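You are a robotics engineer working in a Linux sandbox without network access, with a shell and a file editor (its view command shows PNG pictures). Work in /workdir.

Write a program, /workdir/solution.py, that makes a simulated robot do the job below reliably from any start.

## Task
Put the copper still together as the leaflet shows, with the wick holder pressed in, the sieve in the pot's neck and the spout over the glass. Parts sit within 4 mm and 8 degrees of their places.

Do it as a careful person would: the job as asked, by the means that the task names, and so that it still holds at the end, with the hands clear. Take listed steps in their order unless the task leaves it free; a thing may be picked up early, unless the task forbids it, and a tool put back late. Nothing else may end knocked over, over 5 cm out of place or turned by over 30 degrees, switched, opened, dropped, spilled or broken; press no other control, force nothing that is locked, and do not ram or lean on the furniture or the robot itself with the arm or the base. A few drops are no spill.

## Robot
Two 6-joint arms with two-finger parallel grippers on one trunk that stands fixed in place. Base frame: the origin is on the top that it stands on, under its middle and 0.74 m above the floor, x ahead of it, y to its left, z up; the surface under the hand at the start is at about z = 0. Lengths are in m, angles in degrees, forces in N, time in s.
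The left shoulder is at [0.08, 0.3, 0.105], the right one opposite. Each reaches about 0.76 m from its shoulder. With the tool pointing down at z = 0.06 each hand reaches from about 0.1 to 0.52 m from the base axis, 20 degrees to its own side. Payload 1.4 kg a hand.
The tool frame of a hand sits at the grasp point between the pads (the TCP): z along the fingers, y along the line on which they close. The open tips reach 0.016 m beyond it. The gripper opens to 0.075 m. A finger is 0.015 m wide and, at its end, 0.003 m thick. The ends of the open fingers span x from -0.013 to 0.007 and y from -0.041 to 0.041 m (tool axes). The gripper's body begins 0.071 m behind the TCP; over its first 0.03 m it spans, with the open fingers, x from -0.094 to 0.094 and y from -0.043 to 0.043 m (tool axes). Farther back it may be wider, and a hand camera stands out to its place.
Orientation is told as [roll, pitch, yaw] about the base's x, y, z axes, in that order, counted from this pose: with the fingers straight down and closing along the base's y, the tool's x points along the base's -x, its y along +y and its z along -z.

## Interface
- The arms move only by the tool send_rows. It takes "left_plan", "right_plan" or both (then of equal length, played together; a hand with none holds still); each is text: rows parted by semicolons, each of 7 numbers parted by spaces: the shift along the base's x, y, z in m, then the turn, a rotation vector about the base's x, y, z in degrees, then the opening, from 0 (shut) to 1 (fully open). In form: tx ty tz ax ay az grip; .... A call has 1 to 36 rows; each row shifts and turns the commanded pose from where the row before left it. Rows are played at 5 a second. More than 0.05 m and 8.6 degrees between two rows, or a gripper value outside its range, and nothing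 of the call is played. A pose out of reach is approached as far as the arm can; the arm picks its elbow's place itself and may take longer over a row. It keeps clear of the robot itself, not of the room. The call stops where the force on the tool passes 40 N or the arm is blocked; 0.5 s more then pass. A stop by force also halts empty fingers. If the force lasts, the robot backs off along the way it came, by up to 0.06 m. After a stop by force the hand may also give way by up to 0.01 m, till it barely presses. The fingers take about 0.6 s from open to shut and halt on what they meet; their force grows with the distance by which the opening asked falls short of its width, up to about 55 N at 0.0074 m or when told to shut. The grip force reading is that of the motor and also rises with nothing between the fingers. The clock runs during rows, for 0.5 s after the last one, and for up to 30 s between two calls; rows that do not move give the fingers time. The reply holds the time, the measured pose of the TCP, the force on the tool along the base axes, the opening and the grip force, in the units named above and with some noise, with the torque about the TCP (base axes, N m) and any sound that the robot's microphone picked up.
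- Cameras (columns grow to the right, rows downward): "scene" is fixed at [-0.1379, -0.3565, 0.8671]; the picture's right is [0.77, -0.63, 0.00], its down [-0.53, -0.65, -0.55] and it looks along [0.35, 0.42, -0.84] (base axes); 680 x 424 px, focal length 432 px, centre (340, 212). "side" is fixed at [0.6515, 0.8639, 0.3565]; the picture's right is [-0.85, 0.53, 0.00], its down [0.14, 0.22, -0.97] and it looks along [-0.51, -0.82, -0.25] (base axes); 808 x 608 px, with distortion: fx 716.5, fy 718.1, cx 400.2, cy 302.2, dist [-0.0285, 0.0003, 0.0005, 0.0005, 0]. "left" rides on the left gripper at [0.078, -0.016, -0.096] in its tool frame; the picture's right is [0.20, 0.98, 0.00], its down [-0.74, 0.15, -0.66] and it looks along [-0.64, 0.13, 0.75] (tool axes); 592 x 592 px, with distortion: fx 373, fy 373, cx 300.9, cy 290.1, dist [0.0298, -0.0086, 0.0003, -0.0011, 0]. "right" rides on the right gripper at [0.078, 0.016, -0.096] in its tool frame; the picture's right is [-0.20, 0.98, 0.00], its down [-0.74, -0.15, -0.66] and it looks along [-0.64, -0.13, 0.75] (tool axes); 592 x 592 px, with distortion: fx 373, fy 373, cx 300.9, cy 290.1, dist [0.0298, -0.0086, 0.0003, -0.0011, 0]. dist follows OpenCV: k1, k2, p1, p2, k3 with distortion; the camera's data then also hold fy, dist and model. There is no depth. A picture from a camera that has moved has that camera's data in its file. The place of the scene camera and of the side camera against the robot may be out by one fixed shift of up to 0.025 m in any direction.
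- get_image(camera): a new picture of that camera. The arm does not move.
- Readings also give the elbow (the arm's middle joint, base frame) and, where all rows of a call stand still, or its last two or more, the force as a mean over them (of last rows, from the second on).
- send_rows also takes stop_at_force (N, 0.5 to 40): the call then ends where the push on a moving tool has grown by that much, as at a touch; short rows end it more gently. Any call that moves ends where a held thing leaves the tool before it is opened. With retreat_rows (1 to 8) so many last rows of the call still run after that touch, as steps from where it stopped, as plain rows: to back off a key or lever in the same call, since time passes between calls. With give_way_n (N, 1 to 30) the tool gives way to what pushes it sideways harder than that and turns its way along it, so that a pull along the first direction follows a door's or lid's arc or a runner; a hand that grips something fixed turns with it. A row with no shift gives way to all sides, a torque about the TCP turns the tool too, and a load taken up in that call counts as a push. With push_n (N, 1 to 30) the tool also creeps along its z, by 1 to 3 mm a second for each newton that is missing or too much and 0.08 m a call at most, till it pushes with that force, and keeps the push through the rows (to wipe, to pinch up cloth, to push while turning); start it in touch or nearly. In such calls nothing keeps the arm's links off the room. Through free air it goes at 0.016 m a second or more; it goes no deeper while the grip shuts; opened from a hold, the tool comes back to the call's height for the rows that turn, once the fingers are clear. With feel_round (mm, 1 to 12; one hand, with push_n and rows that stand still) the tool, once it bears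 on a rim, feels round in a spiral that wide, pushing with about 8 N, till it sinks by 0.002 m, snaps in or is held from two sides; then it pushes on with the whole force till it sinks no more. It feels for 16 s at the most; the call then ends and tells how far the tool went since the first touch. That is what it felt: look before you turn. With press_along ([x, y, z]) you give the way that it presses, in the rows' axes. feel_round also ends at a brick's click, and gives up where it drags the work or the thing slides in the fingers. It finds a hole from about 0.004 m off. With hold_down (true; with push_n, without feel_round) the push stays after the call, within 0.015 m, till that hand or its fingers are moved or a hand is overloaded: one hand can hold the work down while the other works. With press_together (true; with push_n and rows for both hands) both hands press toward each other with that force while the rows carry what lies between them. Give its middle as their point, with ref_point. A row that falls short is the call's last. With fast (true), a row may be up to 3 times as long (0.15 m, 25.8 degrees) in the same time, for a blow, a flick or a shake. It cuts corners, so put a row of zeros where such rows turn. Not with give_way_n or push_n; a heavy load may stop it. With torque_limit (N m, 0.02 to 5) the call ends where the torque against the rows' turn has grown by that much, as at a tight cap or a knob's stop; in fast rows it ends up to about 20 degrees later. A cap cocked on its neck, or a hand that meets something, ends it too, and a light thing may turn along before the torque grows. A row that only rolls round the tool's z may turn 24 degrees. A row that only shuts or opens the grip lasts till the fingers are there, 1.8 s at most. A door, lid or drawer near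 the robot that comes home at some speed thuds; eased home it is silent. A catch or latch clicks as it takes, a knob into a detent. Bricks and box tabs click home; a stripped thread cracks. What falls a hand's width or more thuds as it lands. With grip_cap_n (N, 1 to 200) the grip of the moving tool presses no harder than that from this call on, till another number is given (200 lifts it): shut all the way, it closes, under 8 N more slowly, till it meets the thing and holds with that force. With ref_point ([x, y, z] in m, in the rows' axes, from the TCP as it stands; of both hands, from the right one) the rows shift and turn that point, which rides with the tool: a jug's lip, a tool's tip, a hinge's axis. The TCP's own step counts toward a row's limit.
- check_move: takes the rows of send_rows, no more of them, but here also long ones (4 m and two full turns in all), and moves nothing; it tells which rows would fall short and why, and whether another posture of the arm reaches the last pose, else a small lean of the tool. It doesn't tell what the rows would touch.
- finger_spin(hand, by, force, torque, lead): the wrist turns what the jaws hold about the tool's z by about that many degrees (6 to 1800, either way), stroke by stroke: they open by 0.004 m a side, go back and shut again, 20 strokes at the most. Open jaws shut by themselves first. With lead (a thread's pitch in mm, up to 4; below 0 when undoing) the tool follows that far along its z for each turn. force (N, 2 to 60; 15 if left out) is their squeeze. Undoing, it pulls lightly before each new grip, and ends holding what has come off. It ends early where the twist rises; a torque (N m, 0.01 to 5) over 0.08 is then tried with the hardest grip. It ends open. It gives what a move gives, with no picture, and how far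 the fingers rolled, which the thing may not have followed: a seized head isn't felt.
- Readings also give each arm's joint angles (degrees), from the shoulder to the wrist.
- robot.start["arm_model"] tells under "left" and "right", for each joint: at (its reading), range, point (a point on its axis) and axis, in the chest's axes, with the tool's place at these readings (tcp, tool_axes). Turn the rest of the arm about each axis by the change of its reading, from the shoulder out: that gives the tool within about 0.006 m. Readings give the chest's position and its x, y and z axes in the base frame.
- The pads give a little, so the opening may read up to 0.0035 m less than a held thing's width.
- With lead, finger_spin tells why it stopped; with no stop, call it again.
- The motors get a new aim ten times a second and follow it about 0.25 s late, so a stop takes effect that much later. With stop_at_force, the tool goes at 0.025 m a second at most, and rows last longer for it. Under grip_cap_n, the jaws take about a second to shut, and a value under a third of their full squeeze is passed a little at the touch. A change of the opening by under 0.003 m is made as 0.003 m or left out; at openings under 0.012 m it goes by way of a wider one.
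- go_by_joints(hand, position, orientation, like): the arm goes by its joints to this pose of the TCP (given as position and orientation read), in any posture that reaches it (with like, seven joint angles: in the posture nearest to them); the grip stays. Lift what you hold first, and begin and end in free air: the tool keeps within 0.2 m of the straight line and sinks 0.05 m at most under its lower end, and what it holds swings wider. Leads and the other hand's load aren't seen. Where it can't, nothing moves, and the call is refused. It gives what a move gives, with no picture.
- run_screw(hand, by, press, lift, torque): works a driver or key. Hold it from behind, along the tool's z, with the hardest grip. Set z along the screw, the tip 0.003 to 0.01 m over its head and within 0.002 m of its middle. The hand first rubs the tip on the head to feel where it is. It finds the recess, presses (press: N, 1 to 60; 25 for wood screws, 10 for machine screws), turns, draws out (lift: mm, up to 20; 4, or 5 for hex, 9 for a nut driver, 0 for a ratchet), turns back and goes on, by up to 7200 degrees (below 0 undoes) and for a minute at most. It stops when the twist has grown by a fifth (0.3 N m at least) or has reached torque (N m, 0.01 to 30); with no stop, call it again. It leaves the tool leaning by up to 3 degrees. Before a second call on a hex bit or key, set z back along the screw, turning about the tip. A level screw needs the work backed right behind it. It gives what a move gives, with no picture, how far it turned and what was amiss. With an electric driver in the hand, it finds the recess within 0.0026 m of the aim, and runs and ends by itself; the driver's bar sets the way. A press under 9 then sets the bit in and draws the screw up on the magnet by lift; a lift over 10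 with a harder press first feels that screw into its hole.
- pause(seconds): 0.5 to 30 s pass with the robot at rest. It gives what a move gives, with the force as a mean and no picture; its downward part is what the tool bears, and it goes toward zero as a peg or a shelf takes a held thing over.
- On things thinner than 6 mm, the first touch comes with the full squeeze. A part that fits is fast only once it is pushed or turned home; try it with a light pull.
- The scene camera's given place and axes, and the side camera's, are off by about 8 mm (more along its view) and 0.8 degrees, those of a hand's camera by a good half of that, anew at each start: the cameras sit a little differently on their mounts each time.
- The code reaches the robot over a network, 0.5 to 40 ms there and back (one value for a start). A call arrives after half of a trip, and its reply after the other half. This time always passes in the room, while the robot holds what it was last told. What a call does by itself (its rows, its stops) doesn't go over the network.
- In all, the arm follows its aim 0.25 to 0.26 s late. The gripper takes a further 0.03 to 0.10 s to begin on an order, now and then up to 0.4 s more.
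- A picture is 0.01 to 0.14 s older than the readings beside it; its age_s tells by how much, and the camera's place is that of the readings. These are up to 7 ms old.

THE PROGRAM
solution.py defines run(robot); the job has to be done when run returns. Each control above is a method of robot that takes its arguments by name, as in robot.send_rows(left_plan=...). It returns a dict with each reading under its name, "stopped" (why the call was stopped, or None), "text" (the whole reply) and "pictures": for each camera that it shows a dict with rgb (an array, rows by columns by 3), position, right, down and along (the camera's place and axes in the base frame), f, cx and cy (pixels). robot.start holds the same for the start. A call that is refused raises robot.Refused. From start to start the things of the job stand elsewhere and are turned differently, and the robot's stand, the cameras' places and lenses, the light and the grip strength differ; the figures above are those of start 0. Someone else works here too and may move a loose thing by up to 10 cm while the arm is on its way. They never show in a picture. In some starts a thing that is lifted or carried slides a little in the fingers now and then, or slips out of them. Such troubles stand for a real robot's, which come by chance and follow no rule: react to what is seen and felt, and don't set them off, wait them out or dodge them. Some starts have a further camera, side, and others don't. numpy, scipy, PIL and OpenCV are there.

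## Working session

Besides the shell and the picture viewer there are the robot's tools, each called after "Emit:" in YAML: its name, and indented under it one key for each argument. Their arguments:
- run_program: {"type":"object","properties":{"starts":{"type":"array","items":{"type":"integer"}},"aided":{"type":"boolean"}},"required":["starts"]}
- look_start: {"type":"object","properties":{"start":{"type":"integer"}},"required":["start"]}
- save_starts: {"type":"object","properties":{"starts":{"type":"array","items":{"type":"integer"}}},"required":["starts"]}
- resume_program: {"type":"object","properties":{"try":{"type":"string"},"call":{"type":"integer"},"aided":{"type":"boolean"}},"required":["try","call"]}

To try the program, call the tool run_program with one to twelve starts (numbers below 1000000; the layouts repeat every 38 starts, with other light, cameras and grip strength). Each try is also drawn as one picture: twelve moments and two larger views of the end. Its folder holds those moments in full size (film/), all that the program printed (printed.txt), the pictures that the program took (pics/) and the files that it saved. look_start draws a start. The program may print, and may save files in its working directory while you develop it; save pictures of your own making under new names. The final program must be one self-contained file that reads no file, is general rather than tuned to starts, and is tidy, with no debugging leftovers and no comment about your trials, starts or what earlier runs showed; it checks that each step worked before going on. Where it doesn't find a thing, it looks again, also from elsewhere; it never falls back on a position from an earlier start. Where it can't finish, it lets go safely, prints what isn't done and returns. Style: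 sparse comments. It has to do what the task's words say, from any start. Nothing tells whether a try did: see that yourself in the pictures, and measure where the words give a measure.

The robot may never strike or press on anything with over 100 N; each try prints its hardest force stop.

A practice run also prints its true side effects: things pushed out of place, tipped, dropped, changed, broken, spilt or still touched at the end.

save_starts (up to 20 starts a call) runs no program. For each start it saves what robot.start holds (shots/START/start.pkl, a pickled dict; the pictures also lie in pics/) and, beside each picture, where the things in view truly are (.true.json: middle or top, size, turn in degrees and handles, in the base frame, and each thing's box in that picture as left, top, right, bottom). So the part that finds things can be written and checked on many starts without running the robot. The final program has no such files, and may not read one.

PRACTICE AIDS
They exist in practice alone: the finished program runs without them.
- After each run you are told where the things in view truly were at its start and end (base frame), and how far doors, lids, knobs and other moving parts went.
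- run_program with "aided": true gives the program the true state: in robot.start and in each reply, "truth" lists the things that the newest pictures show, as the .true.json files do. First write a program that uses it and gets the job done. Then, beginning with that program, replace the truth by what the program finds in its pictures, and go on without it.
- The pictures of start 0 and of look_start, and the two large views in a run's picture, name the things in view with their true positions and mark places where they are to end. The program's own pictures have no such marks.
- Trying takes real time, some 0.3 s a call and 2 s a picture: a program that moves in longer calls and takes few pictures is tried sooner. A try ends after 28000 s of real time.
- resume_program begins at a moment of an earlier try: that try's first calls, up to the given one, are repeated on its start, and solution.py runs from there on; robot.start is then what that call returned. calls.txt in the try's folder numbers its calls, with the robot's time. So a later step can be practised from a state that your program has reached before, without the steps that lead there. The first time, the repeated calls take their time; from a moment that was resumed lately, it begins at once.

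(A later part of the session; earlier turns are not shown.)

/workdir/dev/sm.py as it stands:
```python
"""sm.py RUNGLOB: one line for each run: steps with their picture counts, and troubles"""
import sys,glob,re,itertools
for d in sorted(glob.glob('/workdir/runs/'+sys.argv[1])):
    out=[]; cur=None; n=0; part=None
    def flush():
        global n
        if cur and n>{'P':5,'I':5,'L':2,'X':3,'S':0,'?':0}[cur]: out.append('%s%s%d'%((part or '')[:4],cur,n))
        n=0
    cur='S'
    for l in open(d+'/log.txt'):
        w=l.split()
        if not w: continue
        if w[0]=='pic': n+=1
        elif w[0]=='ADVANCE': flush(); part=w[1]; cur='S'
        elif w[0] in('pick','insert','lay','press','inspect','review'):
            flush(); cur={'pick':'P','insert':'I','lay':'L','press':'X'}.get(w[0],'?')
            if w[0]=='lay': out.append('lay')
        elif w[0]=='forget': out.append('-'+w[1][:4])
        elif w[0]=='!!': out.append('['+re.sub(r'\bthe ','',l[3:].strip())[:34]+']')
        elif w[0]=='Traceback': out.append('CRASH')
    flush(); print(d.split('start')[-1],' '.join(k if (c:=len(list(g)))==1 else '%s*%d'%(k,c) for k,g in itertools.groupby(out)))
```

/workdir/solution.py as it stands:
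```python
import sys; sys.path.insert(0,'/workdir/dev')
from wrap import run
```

Emit:
run_program:
  starts: [1016,1023]
  aided: true

```text
start 1016: the program ran to its end; ended at 798 s after 493 calls; force stops 0; side effects: none; picture: runs/053_start1016/film.png
truly, at the start (base frame, m): spirit burner middle [0.494, 0.139, 0.015], turned 70.0 degrees; iron trivet middle [0.289, 0.287, 0.034], turned 75.0 degrees; copper pot middle [0.576, 0.264, 0.045], turned -83.0 degrees; herb sieve middle [0.102, 0.065, 0.019], turned -41.0 degrees; copper column middle [0.254, 0.41, 0.029], turned -70.0 degrees; copper onion dome middle [0.39, 0.151, 0.037], turned 47.0 degrees; small glass middle [0.34, -0.475, 0.02], turned -5.0 degrees; copper cooling pail middle [0.341, -0.3, 0.045], turned -81.0 degrees; copper coil middle [0.181, -0.491, 0.024], turned 158.0 degrees; swan neck pipe middle [0.47, -0.335, 0.077], turned -90.0 degrees; round thermometer middle [0.478, -0.137, 0.016], turned 89.0 degrees; wick holder middle [0.432, -0.275, 0.011], turned -94.0 degrees; leaflet middle [0.649, -0.05, 0.133], turned -90.0 degrees
truly, at the end (base frame, m): spirit burner middle [0.33, 0.024, 0.035], turned 55.0 degrees; iron trivet middle [0.329, 0.025, 0.054], turned 30.0 degrees; copper pot middle [0.329, 0.024, 0.125], turned -127.0 degrees; herb sieve middle [0.329, 0.024, 0.169], turned -25.0 degrees; copper column middle [0.329, 0.024, 0.187], turned -66.0 degrees; copper onion dome middle [0.33, 0.024, 0.24], turned 14.0 degrees; small glass middle [0.329, -0.171, 0.04], turned 31.0 degrees; copper cooling pail middle [0.33, -0.118, 0.115], turned -94.0 degrees; copper coil middle [0.331, -0.105, 0.135], turned 103.0 degrees; swan neck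 pipe middle [0.33, -0.04, 0.251], turned -89.0 degrees; round thermometer middle [0.33, 0.025, 0.316], turned 76.0 degrees; wick holder middle [0.33, 0.024, 0.055], turned 57.0 degrees
t 798 calls 493 pics 140 cpu 139 MB 291 todo []

start 1023: the program ran to its end; ended at 650 s after 420 calls; force stops 0; side effects: none; picture: runs/053_start1023/film.png
truly, at the start (base frame, m): spirit burner middle [0.177, 0.02, 0.015], turned 35.0 degrees; iron trivet middle [0.145, 0.143, 0.034], turned 151.0 degrees; copper pot middle [0.453, 0.057, 0.045], turned 118.0 degrees; herb sieve middle [0.22, -0.204, 0.019], turned -118.0 degrees; copper column middle [0.306, -0.016, 0.029], turned -144.0 degrees; copper onion dome middle [0.133, -0.116, 0.037], turned -66.0 degrees; small glass middle [0.46, -0.251, 0.02], turned -121.0 degrees; copper cooling pail middle [0.349, -0.559, 0.045], turned -58.0 degrees; copper coil middle [0.219, -0.488, 0.024], turned -176.0 degrees; swan neck pipe middle [0.47, -0.535, 0.077], turned -90.0 degrees; round thermometer middle [0.367, -0.446, 0.016], turned 27.0 degrees; wick holder middle [0.503, -0.335, 0.011], turned -176.0 degrees; leaflet middle [0.649, -0.25, 0.133], turned -90.0 degrees
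truly, at the end (base frame, m): spirit burner middle [0.331, -0.175, 0.035], turned 179.0 degrees; iron trivet middle [0.33, -0.175, 0.054], turned 150.0 degrees; copper pot middle [0.33, -0.176, 0.125], turned 103.0 degrees; herb sieve middle [0.33, -0.175, 0.169], turned 179.0 degrees; copper column middle [0.331, -0.176, 0.187], turned -99.0 degrees; copper onion dome middle [0.331, -0.175, 0.24], turned -68.0 degrees; small glass middle [0.329, -0.372, 0.04], turned -135.0 degrees; copper cooling pail middle [0.33, -0.318, 0.115], turned -87.0 degrees; copper coil middle [0.33, -0.305, 0.135], turned 115.0 degrees; swan neck pipe middle [0.33, -0.24, 0.251], turned -90.0 degrees; round thermometer middle [0.331, -0.175, 0.316], turned -25.0 degrees; wick holder middle [0.331, -0.175, 0.055], turned -176.0 degrees; leaflet middle [0.649, -0.25, 0.133], turned -90.0 degrees
t 650 calls 420 pics 135 cpu 96 MB 210 todo []
```

```bash
cd /workdir; cp keep/v1.py solution.py; grep -n '!!\|STOP\|REACH\|FORGET\|SOUND' runs/053_*/log.txt | cut -c1-330 | uniq -c -f1 | head -40; python3 dev/sm.py '053*'
```

```text
      1 runs/053_start1016/log.txt:33:!! the pail lies elsewhere
      1 runs/053_start1016/log.txt:52:!! the wick lies elsewhere
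      1 runs/053_start1016/log.txt:76:  FORGET thermometer
      1 runs/053_start1016/log.txt:89:   SOUND ['heard: snap']
      1 runs/053_start1016/log.txt:134:  FORGET thermometer
      1 runs/053_start1016/log.txt:192:!! the glass has slid in the fingers
      1 runs/053_start1016/log.txt:276:!! the still is put together
      1 runs/053_start1023/log.txt:62:   SOUND ['heard: snap']
      2 runs/053_start1023/log.txt:70:!! the trivet lies elsewhere
      1 runs/053_start1023/log.txt:263:!! the still is put together
1016 S12 [pail lies elsewhere] lay [wick lies elsewhere] lay wickS1 wick?1 pot?1*2 sievS1 [glass has slid in fingers] pipe?3 ther?1*3 [still is put together] ther?1
1023 S13 lay [trivet lies elsewhere]*2 pailS2 pipe?3 lay ther?1*3 [still is put together] ther?1
```

```bash
cd /workdir; python3 - <<'E'
L=[l.split() for l in open('runs/052_start1016/calls.txt')]
print(L[0])
L=[l for l in L if l[0].isdigit()]
t=[float(l[1]) for l in L]
for i in range(1,len(L)):
    if t[i]-t[i-1]>9: print(L[i-1],L[i])
print(' '.join(l[0]+l[3][0] for l in L[:90]))
E
ls runs/052_start1016/pics | grep png | head -40 | tr '\n' ' '; cat runs/052_start1016/pics/$(ls runs/052_start1016/pics | grep json | sed -n 8p)
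```

```text
['1', '2.4', 's', 'send_rows']
['50', '77.0', 's', 'get_image'] ['51', '88.5', 's', 'send_rows']
['69', '116.4', 's', 'get_image'] ['70', '126.2', 's', 'send_rows']
['80', '136.6', 's', 'get_image'] ['81', '150.8', 's', 'send_rows']
['94', '179.3', 's', 'send_rows'] ['95', '190.8', 's', 'send_rows']
['102', '199.2', 's', 'send_rows'] ['103', '235.8', 's', 'send_rows']
['115', '266.2', 's', 'send_rows'] ['116', '284.2', 's', 'send_rows']
['125', '293.2', 's', 'send_rows'] ['126', '307.9', 's', 'send_rows']
['419', '733.0', 's', 'get_image'] ['420', '742.4', 's', 'send_rows']
1s 2s 3s 4g 5s 6g 7s 8g 9s 10g 11s 12g 13s 14g 15s 16g 17s 18g 19s 20g 21s 22g 23s 24g 25s 26s 27g 28s 29g 30s 31s 32g 33s 34s 35s 36s 37s 38s 39g 40s 41s 42g 43s 44g 45s 46s 47g 48s 49s 50g 51s 52s 53g 54s 55g 56s 57s 58g 59s 60s 61s 62g 63s 64g 65s 66s 67s 68s 69g 70s 71g 72s 73g 74s 75s 76g 77s 78s 79s 80g 81s 82g 83s 84s 85s 86s 87g 88s 89s 90g
000_left.png 000_right.png 000_scene.png 000_side.png 005_left.png 007_left.png 010_right.png 012_right.png 014_left.png 017_right.png 020_left.png 022_left.png 025_right.png 027_left.png 030_left.png 034_left.png 036_left.png 040_left.png 048_left.png 052_left.png 054_left.png 058_left.png 061_left.png 065_right.png 068_right.png 071_right.png 076_right.png 079_right.png 085_right.png 088_right.png 090_right.png 093_right.png 098_right.png 101_right.png 106_right.png 110_left.png 113_left.png 119_right.png 127_right.png 129_right.png {"position": [0.1622, -0.1015, 0.2994], "right": [0.3319, 0.9139, 0.2333], "down": [0.5621, -0.3903, 0.7292], "along": [0.7575, -0.1109, -0.6433], "f": 373.0, "cx": 300.9, "cy": 290.1, "fy": 373.0, "dist": [0.0298, -0.0086, 0.0003, -0.0011, 0], "model": "radial", "age_s": 0.103}
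```

View /workdir/runs/052_start1016/film.png

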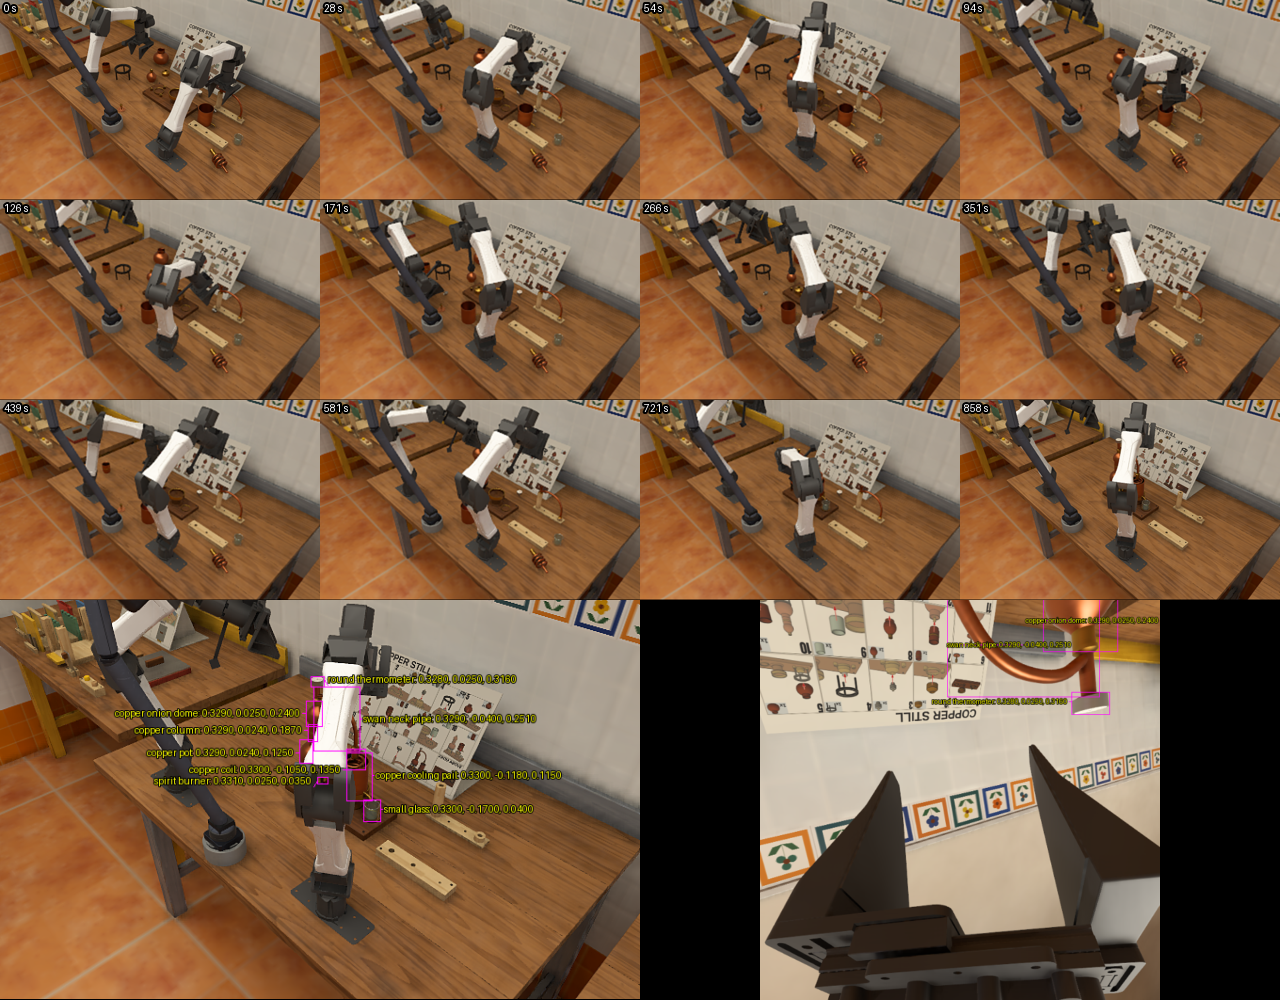

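```bash
cd /workdir; sed -n 86,140p runs/052_start1016/calls.txt | awk '{printf "%s:%s%s ", $1,$2,substr($4,1,1)}'; cat > solution.py <<'E'
def run(robot):
    print(robot.start['text'])
E
```

```text
86:157.6s 87:157.6g 88:162.1s 89:168.5s 90:168.5g 91:171.2s 92:171.2g 93:172.4s 94:179.3s 95:190.8s 96:191.9s 97:192.0g 98:193.6s 99:194.7s 100:196.3s 101:197.4s 102:199.2s 103:235.8s 104:235.8g 105:238.1s 106:238.1g 107:239.5s 108:240.6s 109:241.7s 110:243.5s 111:251.8s 112:257.5s 113:257.5g 114:260.0s 115:266.2s 116:284.2s 117:285.4s 118:285.4g 119:286.8s 120:286.9g 121:288.5s 122:289.4s 123:290.4s 124:291.5s 125:293.2s 126:307.9s 127:311.9s 128:311.9g 129:313.7s 130:313.7g 131:315.2s 132:316.9s 133:316.9g 134:318.3s 135:319.7s 136:321.4s 137:321.4g 138:329.5s 139:336.7s 140:336.7g 
```

Emit:
resume_program:
  try: "052_start1016"
  call: 95

```text
start 1016: the program ran to its end; ended at 191 s after 0 calls; force stops 0; side effects: none; picture: runs/054_start1016/film.png
truly, at the start (base frame, m): spirit burner middle [0.494, 0.139, 0.015], turned 70.0 degrees; iron trivet middle [0.289, 0.287, 0.034], turned 75.0 degrees; copper pot middle [0.576, 0.264, 0.045], turned -83.0 degrees; herb sieve middle [0.102, 0.065, 0.019], turned -41.0 degrees; copper column middle [0.254, 0.41, 0.029], turned -70.0 degrees; copper onion dome middle [0.39, 0.151, 0.037], turned 47.0 degrees; small glass middle [0.34, -0.475, 0.02], turned -5.0 degrees; copper cooling pail middle [0.341, -0.3, 0.045], turned -81.0 degrees; copper coil middle [0.181, -0.491, 0.024], turned 158.0 degrees; swan neck pipe middle [0.47, -0.335, 0.077], turned -90.0 degrees; round thermometer middle [0.478, -0.137, 0.016], turned 89.0 degrees; wick holder middle [0.432, -0.275, 0.011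], turned -94.0 degrees; leaflet middle [0.649, -0.05, 0.133], turned -90.0 degrees
truly, at the end (base frame, m): spirit burner middle [0.33, 0.026, 0.035], turned 40.0 degrees; iron trivet middle [0.289, 0.287, 0.034], turned 75.0 degrees; copper pot middle [0.576, 0.264, 0.045], turned -83.0 degrees; herb sieve middle [0.102, 0.065, 0.019], turned -41.0 degrees; copper column middle [0.254, 0.41, 0.029], turned -70.0 degrees; copper onion dome middle [0.39, 0.151, 0.037], turned 47.0 degrees; small glass middle [0.34, -0.475, 0.02], turned -5.0 degrees; copper cooling pail middle [0.168, -0.088, 0.045], turned -10.0 degrees; copper coil middle [0.181, -0.491, 0.024], turned 158.0 degrees; swan neck pipe middle [0.47, -0.336, 0.077], turned -90.0 degrees; round thermometer middle [0.478, -0.137, 0.016], turned 89.0 degrees; wick holder middle [0.195, 0.149, 0.011], turned 88.0 degrees
t: 190.8
left_position: [0.1592, 0.0374, 0.383]
left_orientation: [1.1, -59.6, -71.1]
left_contact_force: [0.1, -0.1, -1.6]
left_ft_torque: [-0.02, 0.01, 0.03]
left_finger_gap: 0.0356
left_grasp_force: 0.1
left_joint angles: [69.1, -20.0, 0.0, 75.0, 65.4, 89.3, -1.0]
left_elbow: [0.0351, 0.366, 0.3528]
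right_position: [0.1274, 0.1671, 0.0542]
right_orientation: [7.4, -41.6, 5.1]
right_contact_force: [1.1, -3.7, -0.3]
right_ft_torque: [0.0, 0.05, 0.02]
right_finger_gap: 0.0359
right_grasp_force: 0.1
right_joint angles: [90.9, 35.5, 0.0, 77.7, 53.4, 130.4, 78.1]
right_elbow: [0.057, -0.1271, 0.32]
right joints allow a turn about the tool's z of: [30.0, -40.0]
chest position: [0.0001, -0.0001, 0.105]
chest axes: [[1.0, 0.0, 0.0], [0.0, 1.0, 0.0], [0.0, 0.0, 1.0]]
```

Emit:
resume_program:
  try: "052_start1016"
  call: 93

```text
start 1016: the program ran to its end; ended at 172 s after 0 calls; force stops 0; side effects: none; picture: runs/055_start1016/film.png
truly, at the start (base frame, m): spirit burner middle [0.494, 0.139, 0.015], turned 70.0 degrees; iron trivet middle [0.289, 0.287, 0.034], turned 75.0 degrees; copper pot middle [0.576, 0.264, 0.045], turned -83.0 degrees; herb sieve middle [0.102, 0.065, 0.019], turned -41.0 degrees; copper column middle [0.254, 0.41, 0.029], turned -70.0 degrees; copper onion dome middle [0.39, 0.151, 0.037], turned 47.0 degrees; small glass middle [0.34, -0.475, 0.02], turned -5.0 degrees; copper cooling pail middle [0.341, -0.3, 0.045], turned -81.0 degrees; copper coil middle [0.181, -0.491, 0.024], turned 158.0 degrees; swan neck pipe middle [0.47, -0.335, 0.077], turned -90.0 degrees; round thermometer middle [0.478, -0.137, 0.016], turned 89.0 degrees; wick holder middle [0.432, -0.275, 0.011], turned -94.0 degrees; leaflet middle [0.649, -0.05, 0.133], turned -90.0 degrees
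truly, at the end (base frame, m): spirit burner middle [0.33, 0.026, 0.035], turned 40.0 degrees; iron trivet middle [0.289, 0.287, 0.034], turned 75.0 degrees; copper pot middle [0.576, 0.264, 0.045], turned -83.0 degrees; herb sieve middle [0.102, 0.065, 0.019], turned -41.0 degrees; copper column middle [0.254, 0.41, 0.029], turned -70.0 degrees; copper onion dome middle [0.39, 0.151, 0.037], turned 47.0 degrees; small glass middle [0.34, -0.475, 0.02], turned -5.0 degrees; copper cooling pail middle [0.168, -0.088, 0.045], turned -10.0 degrees; copper coil middle [0.181, -0.491, 0.024], turned 158.0 degrees; swan neck pipe middle [0.47, -0.336, 0.077], turned -90.0 degrees; round thermometer middle [0.478, -0.137, 0.016], turned 89.0 degrees; wick holder middle [0.195, 0.149, 0.011], turned 88.0 degrees
t: 172.4
left_position: [0.1716, 0.1558, 0.0606]
left_orientation: [-0.4, 28.7, 178.6]
left_contact_force: [-0.1, -0.3, 0.3]
left_ft_torque: [0.01, 0.03, 0.01]
left_finger_gap: 0.0356
left_grasp_force: 0.1
left_joint angles: [92.7, -25.6, 0.0, 148.7, 58.0, 118.7, -88.4]
left_elbow: [0.0641, 0.394, 0.3428]
left hand out of reach, approached as far as the arm can: row 2 (row 2: the arm would meet the robot's body; short by 0.004 m and 1.0 degrees)
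right_position: [0.1576, -0.0389, 0.3906]
right_orientation: [-0.2, -60.8, 70.1]
right_contact_force: [0.0, -0.2, 0.0]
right_ft_torque: [0.0, 0.02, -0.03]
right_finger_gap: 0.0429
right_grasp_force: 0.1
right_joint angles: [69.3, -20.3, 0.0, 73.9, 65.5, 89.6, -0.4]
right_elbow: [0.035, -0.3671, 0.353]
left joints allow a turn about the tool's z of: [20.0, -90.0]
chest position: [0.0001, -0.0001, 0.105]
chest axes: [[1.0, 0.0, 0.0], [0.0, 1.0, 0.0], [0.0, 0.0, 1.0]]
```

Emit:
resume_program:
  try: "052_start1016"
  call: 102

```text
start 1016: the program ran to its end; ended at 199 s after 0 calls; force stops 0; side effects: none; picture: runs/056_start1016/film.png
truly, at the start (base frame, m): spirit burner middle [0.494, 0.139, 0.015], turned 70.0 degrees; iron trivet middle [0.289, 0.287, 0.034], turned 75.0 degrees; copper pot middle [0.576, 0.264, 0.045], turned -83.0 degrees; herb sieve middle [0.102, 0.065, 0.019], turned -41.0 degrees; copper column middle [0.254, 0.41, 0.029], turned -70.0 degrees; copper onion dome middle [0.39, 0.151, 0.037], turned 47.0 degrees; small glass middle [0.34, -0.475, 0.02], turned -5.0 degrees; copper cooling pail middle [0.341, -0.3, 0.045], turned -81.0 degrees; copper coil middle [0.181, -0.491, 0.024], turned 158.0 degrees; swan neck pipe middle [0.47, -0.335, 0.077], turned -90.0 degrees; round thermometer middle [0.478, -0.137, 0.016], turned 89.0 degrees; wick holder middle [0.432, -0.275, 0.011], turned -94.0 degrees; leaflet middle [0.649, -0.05, 0.133], turned -90.0 degrees
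truly, at the end (base frame, m): spirit burner middle [0.33, 0.026, 0.035], turned 40.0 degrees; iron trivet middle [0.289, 0.287, 0.034], turned 75.0 degrees; copper pot middle [0.576, 0.264, 0.045], turned -83.0 degrees; herb sieve middle [0.102, 0.065, 0.019], turned -41.0 degrees; copper column middle [0.254, 0.41, 0.029], turned -70.0 degrees; copper onion dome middle [0.39, 0.151, 0.037], turned 47.0 degrees; small glass middle [0.34, -0.475, 0.02], turned -5.0 degrees; copper cooling pail middle [0.168, -0.088, 0.045], turned -10.0 degrees; copper coil middle [0.181, -0.491, 0.024], turned 158.0 degrees; swan neck pipe middle [0.47, -0.336, 0.077], turned -90.0 degrees; round thermometer middle [0.478, -0.137, 0.016], turned 89.0 degrees; wick holder middle [0.195, 0.149, 0.011], turned 88.0 degrees
t: 199.2
left_position: [0.1593, 0.0374, 0.3834]
left_orientation: [1.1, -59.6, -71.1]
left_contact_force: [0.1, -0.1, -1.4]
left_ft_torque: [-0.02, 0.01, 0.03]
left_finger_gap: 0.0356
left_grasp_force: 0.1
left_joint angles: [69.0, -20.0, 0.0, 74.9, 65.5, 89.3, -1.1]
left_elbow: [0.0351, 0.366, 0.3528]
right_position: [0.1205, 0.1649, 0.0748]
right_orientation: [9.3, -44.1, -9.6]
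right_contact_force: [0.3, -0.6, 0.3]
right_ft_torque: [-0.02, 0.01, -0.01]
right_finger_gap: 0.0359
right_grasp_force: 0.1
right_joint angles: [93.2, 43.1, 0.0, 60.8, 75.7, 134.9, 98.9]
right_elbow: [0.049, -0.1001, 0.298]
right joints allow a turn about the tool's z of: [10.0, -40.0]
chest position: [0.0001, -0.0001, 0.105]
chest axes: [[1.0, 0.0, 0.0], [0.0, 1.0, 0.0], [0.0, 0.0, 1.0]]
```

```bash
cd /workdir; sed -n '/^class Arm/,/^# -* paths/p' src/d_world.py; grep -n 'LIMITS\|def room' -A2 src/a_kin.py | head -40
```

```text
class Arm:
    """An arm: its motor angles, and the errors of its joints, camera, foot and present posture."""

    def __init__(self, hand):
        self.hand, self.error = hand, ARM_BIAS
        self.q, self.gap, self.load = np.zeros(6), FULL, None

    def base(self, error):
        return shift(foot(self.hand)) @ small(error[..., 12:18])

    def frames(self, q=None, error=None):
        error = self.error if error is None else error
        *rest, tool = (self.base(error) @ T for T in links((self.q if q is None else q) + error[..., :6]))
        return *rest, tool @ small(error[..., 18:])

    def tool(self, q=None, error=None):
        return self.frames(q, error)[-1]

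    def lens(self, error=None):
        return mount(self.hand) @ small((self.error if error is None else error)[..., 6:12])

    def solve(self, T):
        return joints(inv(self.base(self.error)) @ T @ inv(small(self.error[18:]))) - self.error[:6]

    def hand_balls(self, gap):
        finger = FINGER_BALLS + [0, gap / 2, 0, 0]
        return np.r_[LINK_BALLS[3], CAMERA_BALLS * [1, SIDE[self.hand], 1, 1], finger, finger * [1, -1, 1, 1]]

    def balls(self, q, gap, extra=np.zeros((0, 4))):
        sets = [*LINK_BALLS[:3], np.r_[self.hand_balls(gap), extra]]
        points = np.concatenate([apply(T, b[:, :3]) for T, b in zip(self.frames(q), sets)], -2)
        return points, np.concatenate(sets)[:, 3]

    def height(self, q):
        points, radii = self.balls(q, self.gap)
        return (points[..., 2] - radii)[..., len(LINK_BALLS[0]):].min(-1)


# ---------------------------------------------------------------- the scene

def block(xs, ys, zs):
    return Shape(box(*(np.array(span) / MM for span in (xs, ys, zs))))


LEAFLET_ROOM = Shape(Hull([(x, y, z) for x in (-214, 214) for y, z in ((-102, 0), (48, 268), (100, 268), (100, 0))], ''))
ROUND_TABLE = [block((-1.5, -0.66), (-1, 1), (0, 0.35)), block((0.85, 1.5), (-1, 1), (0, 0.35)),
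               block((-1.5, 1.5), (0.39, 1), (0, 1))]
BEYOND_SHOULDERS = [block((-1, 1), (0.53, 1.5), (0, 0.3)), block((-1, 1), (-1.5, -0.53), (0, 0.3))]
AHEAD = Shape(Hull([(x, y, z) for y in (-900, 900) for x, z in ((390, 0), (540, 270), (900, 270), (900, 0))], ''),
              box((590, 900), (-900, 900), (0, 1000)))


def separation(a, ra, b, rb):
    """The least gap between two sets of balls, for each row of the first."""
    square = dot(a, a)[..., None] + dot(b, b)[..., None, :] - 2 * a @ b.swapaxes(-1, -2)
    return (np.sqrt(np.maximum(square, 0)) - ra[:, None] - rb).min((-1, -2))


class World:
    """Where everything is thought to be. A held thing's pose is kept in the frame of the tool."""

    def __init__(self):
        self.arms = {hand: Arm(hand) for hand in SIDE}
        self.poses, self.proof, self.last_seen, self.clues, self.rested, self.spout_seen = {}, {}, {}, {}, {}, False
        self.shunned = {hand: [] for hand in SIDE}
        self.misses = {name: [] for name in SHAPES}  # the lines of sight along which a thing was not seen in its place
        sizes = {**dict.fromkeys(SIDE, 24), **dict.fromkeys(SHAPES, 6)}
        ends = np.cumsum(list(sizes.values()))
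        self.slots = {key: np.arange(end - size, end) for (key, size), end in zip(sizes.items(), ends)}
        self.cov = np.diag(np.r_[ARM_DOUBT, ARM_DOUBT, np.ones(6 * len(SHAPES))] ** 2)

    def holder(self, name):
        return next((arm for arm in self.arms.values() if arm.load == name), None)

    def other(self, arm):
        return next(a for a in self.arms.values() if a is not arm)

    def where(self, name):
        if name not in self.poses:
            raise Moved(f'the {name} has gone')
        arm = self.holder(name)
        return arm.tool() @ self.poses[name] if arm else self.poses[name]

    def centre(self, name):
        return apply(self.where(name), SHAPES[name].centre)

    def put(self, name, T, doubt, proof=0):
        slot = self.slots[name]
        self.poses[name], self.proof[name], self.misses[name] = T, proof, []
        self.cov[slot], self.cov[:, slot] = 0, 0
        self.cov[slot, slot] = np.square(doubt)

    def forget(self, name):
        self.last_seen[name] = self.where(name)
        del self.poses[name], self.proof[name]
        for arm in self.arms.values():
            arm.load = None if arm.load == name else arm.load

    def mistrust(self, name):
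        self.loosen(name, np.repeat([6 * MM, 7 * DEG], 3))
        self.proof[name], self.last_seen[name] = 0, self.where(name)

    def assume(self, name, T, doubt):
        """Takes it as a measurement that the thing stands at T."""
        slot = self.slots[name]
        gain = self.cov[:, slot] @ np.linalg.inv(self.cov[self.block(name)] + np.diag(np.square(doubt)))
        self.restore(self.state(), gain @ offset(self.poses[name], T))
        self.cov = self.cov - gain @ self.cov[slot]

    def cruise(self):
        """The height above which no loose or unknown thing can be in the way."""
        return 0.11 if {*FIXTURES, 'pipe'} <= set(self.poses) else 0.165

    def on_table(self, points, margin=0.0):
        if 'board' not in self.poses:
            return (abs(points[..., :2] - [0.33, 0]) < [0.3 + margin, 0.55 + margin]).all(-1)
        return (abs(apply(inv(self.poses['board']), points)[..., :2] - [0.055, 0]) < [0.56 + margin, 0.3 + margin]).all(-1)

    def loosen(self, key, doubt):
        slot = self.slots[key][-len(doubt):]
        self.cov[slot, slot] += np.square(doubt)

    def block(self, name):
        return np.ix_(self.slots[name], self.slots[name])

    def shake(self, name, modes):
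        """Adds doubt as to the thing's pose: it may have made any of these steps."""
        self.cov[self.block(name)] += modes.T @ modes

    def state(self):
        return {hand: arm.error for hand, arm in self.arms.items()}, dict(self.poses)

    def restore(self, state, step=None):
        """Goes back to an earlier state, changed by a step."""
        step = np.zeros(len(self.cov)) if step is None else step
        for hand, error in state[0].items():
            self.arms[hand].error = error + step[self.slots[hand]]
        self.poses = {name: nudge(T, step[self.slots[name]]) if step[self.slots[name]].any() else T
                      for name, T in state[1].items()}

    def move(self, arm, q, gap):
        """Takes new readings. What was known of the error of the old posture fades."""
        kept, slot = np.exp(-travel(q, arm.q) / 0.15), self.slots[arm.hand][18:]
        arm.q, arm.gap, arm.error = q, gap, arm.error * np.repeat([1, kept], [18, 6])
        self.cov[slot] *= kept
        self.cov[:, slot] *= kept
        self.loosen(arm.hand, ARM_DOUBT[18:] * np.sqrt(1 - kept ** 2))

    def obstacles(self, without):
        found = [(LEAFLET_ROOM if name == 'leaflet' else SHAPES[name], self.where(name))
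                 for name in self.poses if name not in without]
        found += [(PLATE, shift(foot(hand) * [1, 1, 0])) for hand in SIDE]
        if 'board' in self.poses:
            found += [(shape, self.poses['board']) for shape in ROUND_TABLE]
        else:
            found += [(shape, np.eye(4)) for shape in BEYOND_SHOULDERS]
        return found if 'leaflet' in self.poses else found + [(AHEAD, np.eye(4))]

    def gaps(self, points, radii, without=(), table=True):
        """The distance of each ball from the table and the things on it."""
        flat, r = points.reshape(-1, 3), np.broadcast_to(radii, points.shape[:-1]).ravel()
        gap = np.minimum(flat[:, 2] - r + (0 if table else 1), FAR)
        for shape, T in self.obstacles(without):
            centre, half = apply(T, shape.centre), abs(T[:3, :3]) @ (shape.high - shape.low) / 2
            near = np.flatnonzero(abs(flat[:, 2] - centre[2]) < half[2] + r + gap)
            for k in (1, 0):
                near = near[abs(flat[near, k] - centre[k]) < half[k] + r[near] + gap[near]]
            if len(near):
                gap[near] = np.minimum(gap[near], shape.distance(apply(inv(T), flat[near])) - r[near])
        return gap.reshape(points.shape[:-1])

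    def clearance(self, *how, **more):
        return self.clearances(*how, **more).min(1)

    def clearances(self, arm, q, gap, without=(), load=None, alone=False, tips=1.0):
        """How clear the arm keeps of the room, and of the robot, in each posture. A load is a name and its pose in the tool."""
        extra = np.zeros((0, 4))
        if load:
            extra = SHAPES[load[0]].balls
            extra, without = np.c_[apply(load[1], extra[:, :3]), extra[:, 3]], (*without, load[0])
        points, radii = arm.balls(q, gap, extra)
        upper, hand = len(LINK_BALLS[0]), sum(map(len, LINK_BALLS[:3]))
        gaps = self.gaps(points, radii, without) * np.where(radii < 6 * MM, tips, 1)
        other = self.other(arm)
        fixed = [MAST_BALLS, FOOT_BALLS + [*foot(other.hand), 0]]
        if not alone:
            fixed.append(np.column_stack(other.balls(other.q, other.gap))[:hand + len(LINK_BALLS[3]) + 4] + [0, 0, 0, 0.02])
            fixed.append([[*other.tool()[:3, 3], 0.06]])
        fixed, own = np.concatenate(fixed), FOOT_BALLS + [*foot(arm.hand), 0.013]
        some = np.flatnonzero((radii > 0.01) | (np.arange(len(radii)) % 5 == 0))
        far = some[some >= hand]
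        body = np.minimum(separation(points[:, some], radii[some], fixed[:, :3], fixed[:, 3]),
                          separation(points[:, far], radii[far], own[:, :3], own[:, 3]))
        body = np.minimum(body, separation(points[:, far], radii[far], points[:, :upper], radii[:upper]))
        return np.c_[gaps[:, upper:].min(1), np.minimum(1.5 * (body - 0.01), 2.5 * gaps[:, :upper].min(1))]

    def cast(self, eye, rays, without=()):
        """Distance and class of what each ray meets first."""
        best, kind = np.full(len(rays), np.inf), np.zeros(len(rays), int)
        bodies = [(SHAPES[name], self.where(name)) for name in self.poses if name not in without]
        for arm in self.arms.values():
            bodies += [(PALM, arm.tool()), *((FINGER, T) for T in fingers(arm.tool(), arm.gap))]
        for shape, T in bodies:
            c = apply(T, shape.centre) - eye
            mid = rays @ c
            near = np.flatnonzero((c @ c - mid * mid < shape.radius ** 2) & (mid > -shape.radius))
            if len(near):
                t, face = shape.cast(T, eye, rays[near])
                nearer = t < best[near]
                best[near[nearer]], kind[near[nearer]] = t[nearer], face[nearer]
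        return best, kind

    def behind_robot(self, arm, eye, rays, reach):
        """Which rays meet the mast, a foot or the other arm within their reach."""
        other = self.other(arm)
        balls = np.r_[np.column_stack(other.balls(other.q, other.gap))[:sum(map(len, LINK_BALLS)) + 4], MAST_BALLS,
                      np.column_stack(arm.balls(arm.q, arm.gap))[:len(LINK_BALLS[0])],
                      np.concatenate([FOOT_BALLS + [*foot(hand), 0] for hand in SIDE])]
        c = balls[:, :3] - eye
        mid = rays @ c.T
        return ((mid > 0) & (mid < reach[:, None]) & (dot(c, c) - mid * mid < (balls[:, 3] + 4 * MM) ** 2)).any(1)


def about_pads(T, shifts, turns):
    """Steps for a held thing at T: these shifts, and these turns about the middle of the pads."""
    return np.r_[np.c_[shifts, 0 * shifts], np.c_[np.cross(turns, T[:3, 3] - PADS), turns]]


def wobble(T, tool, size):
    """How a held thing may move between the pads: chiefly by sliding down and by swinging."""
    slides = np.r_[0.25 * MM * np.eye(3), 1.5 * MM * tool[2:3, :3] * [1, 0, 1]]
    return size * about_pads(T, slides, DEG * np.diag([1.2, 2, 1.2]))


def fingers(tool, gap):
    return [tool @ shift([0, s * gap / 2, 0]) @ np.diag([1.0, s, 1, 1]) for s in (1, -1)]


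# ---------------------------------------------------------------- paths
108:LIMITS = DEG * np.array([[-145, -80, 42, -88, -80, -118], [145, 110, 165, 88, 80, 118]])
109-FULL = 0.075
110-
--
142:def room(q):
143-    """How far the joints are from their limits and the wrist from the base axis, as an angle."""
144-    elbow, pitch = q[..., 1] + q[..., 2], q[..., 1:4].sum(-1)
--
146:    return np.minimum(np.minimum(q - LIMITS[0], LIMITS[1] - q).min(-1), 4 * (out - 0.06))
147-
148-
```

```bash
cd /workdir; cp keep/v1.py solution.py; grep -h 'REACH' runs/04[0-9]_*/log.txt runs/05*/log.txt runs/03[5-9]*/log.txt | sed 's/approached as far as the arm can//' | cut -c1-290 | tail -40; grep -l 'no free way' runs/0[45]*/log.txt | while read f; do echo $f $(grep -c 'no free way' $f); done; sed -n '/robot.s body/,/^class Arm/p' src/d_world.py
```

```text
   REACH left hand out of reach, : row 7 (row 7: the arm would meet the robot's body; short by 0.008 m and 1.0 degrees) [[118.0, -14.0, 0.0, 139.0, 67.0, 112.0, -59.0], [70.0, -21.0, 0.0, 75.0, 65.0, 91.0, 0.0]]
   REACH right hand out of reach, : row 2 (row 2: the arm would meet the robot's body; short by 0.003 m and 0.0 degrees) [[35.0, -20.0, 0.0, 75.0, 65.0, 90.0, 0.0], [-120.0, -28.0, 0.0, 150.0, 58.0, 43.0, -91.0]]
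   REACH left hand out of reach, : row 2 (row 2: the arm would meet the robot's body; short by 0.004 m and 0.0 degrees) [[-91.0, -35.0, 0.0, 152.0, 41.0, 35.0, -64.0], [34.0, -20.0, 0.0, 74.0, 65.0, 89.0, -0.0]]
   REACH left hand out of reach, : row 5 (row 5: the arm would meet the robot's body; short by 0.006 m and 0.0 degrees) [[80.0, 4.0, 0.0, 129.0, 68.0, 82.0, 27.0], [35.0, -19.0, 0.0, 75.0, 65.0, 90.0, 0.0]]
   REACH left hand out of reach, : row 3 (row 3: the arm would meet the robot's body; short by 0.007 m and 0.0 degrees) [[106.0, -18.0, 0.0, 146.0, 60.0, 120.0, -91.0], [-0.0, -19.0, 0.0, 75.0, 65.0, 90.0, 0.0]]
   REACH right hand out of reach, : row 4 (row 4: the arm would meet the robot's body; short by 0.004 m and 0.0 degrees) [[35.0, -21.0, 0.0, 76.0, 65.0, 90.0, 0.0], [93.0, -23.0, 0.0, 147.0, 56.0, 110.0, -86.0]]
   REACH right hand out of reach, : row 2 (row 2: the arm would meet the robot's body; short by 0.004 m and 0.0 degrees) [[36.0, -20.0, 0.0, 75.0, 65.0, 90.0, 1.0], [-88.0, -3.0, 0.0, 139.0, 72.0, 44.0, -91.0]]
   REACH left hand out of reach, : row 3 (row 3: the arm would meet the robot's body; short by 0.004 m and 0.0 degrees) [[82.0, 41.0, 0.0, 71.0, 43.0, 128.0, 56.0], [35.0, -20.0, 0.0, 75.0, 65.0, 90.0, -0.0]]
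runs/042_start253/log.txt 24
# ---------------------------------------------------------------- the robot's body

def balls_of(*rows):
    return np.array([ball for row in rows for ball in row], float) * MM


LINK_BALLS = [
    balls_of([(0, 0, 70, 42), (0, 0, 115, 39), (0, 0, 160, 36), (0, 0, 205, 36), (0, 0, 264, 48)]),
    balls_of([(-35, 0, 15, 42), (-60, 0, 55, 36), (-60, 0, 245, 42)], [(-60, 0, z, 32) for z in (95, 130, 165, 200)]),
    balls_of([(0, 0, 40, 38), (-48, 0, 74, 44), (0, 0, 74, 38)]),
    balls_of([(-44, 0, -115, 33), (-44, 0, -148, 33)],
             [(x, y, -83, 19) for x in (-84, -58, -32, -6) for y in (-30, 0, 30)])]
CAMERA_BALLS = balls_of([(0, -8, -130, 12), (25, -11, -125, 10), (50, -14, -119, 10), (86, -18, -107, 14)],
                        [(*apply(mount('left'), MM * np.array([x, y, z - 13.5])) / MM, 7)
                         for x in (-7.5, 7.5) for y in (-7.5, 7.5) for z in (-7.5, 7.5)])
FINGER_BALLS = balls_of(*([(x, r, z, r) for x in xs] for z, r, xs in (
    (14, 2.3, (-3, 4)), (7, 2.5, (-9, -2, 5)), (0, 3, (-13, -4, 5)), (-8, 3.7, (-18, -7, 4)), (-17, 5, (-23, -10, 3)),
    (-29, 7.5, (-30, -14, 2)), (-44, 10.5, (-37, -18, 0)), (-63, 12, (-84, -67, -50, -33, -16, 0)))))
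FOOT_BALLS = balls_of([(0, 0, -75, 45), (0, 0, -35, 45), (0, 0, 0, 62)])
MAST_BALLS = balls_of([(0, 0, 25, 60), (0, 0, 70, 50), (-60, 0, 780, 130)],
                      [(-170 * t, 0, 100 + 500 * t, 28) for t in np.linspace(0, 1, 14)])
PADS = 5 * MM * UP
PLATE = Shape(box((-36, 36), (-100, 100), (0, 8)))
ARM_UNITS = np.repeat([DEG, DEG, MM, DEG, MM, DEG, MM, DEG], 3)
ARM_BIAS = ARM_UNITS * [0, 0.5, 0, 0.4, 0, 0, 0, 1, -2, 0, 0, 0, 1, 0, -3.5, 0, -0.9, 0, 0, 0, 0, 0, 0, 0]
ARM_DOUBT = ARM_UNITS * np.r_[0.5, 0.6, 0.6, 2.3, 1.7, 2.3, 3, 3, 5, 0.4, 0.5, 0.5, 10, 3, 3, 0.3, 0.4, 0.2, [0.6] * 3, [0.12] * 3]


class Arm:grep: runs/03[5-9]*/log.txt: No such file or directory
```

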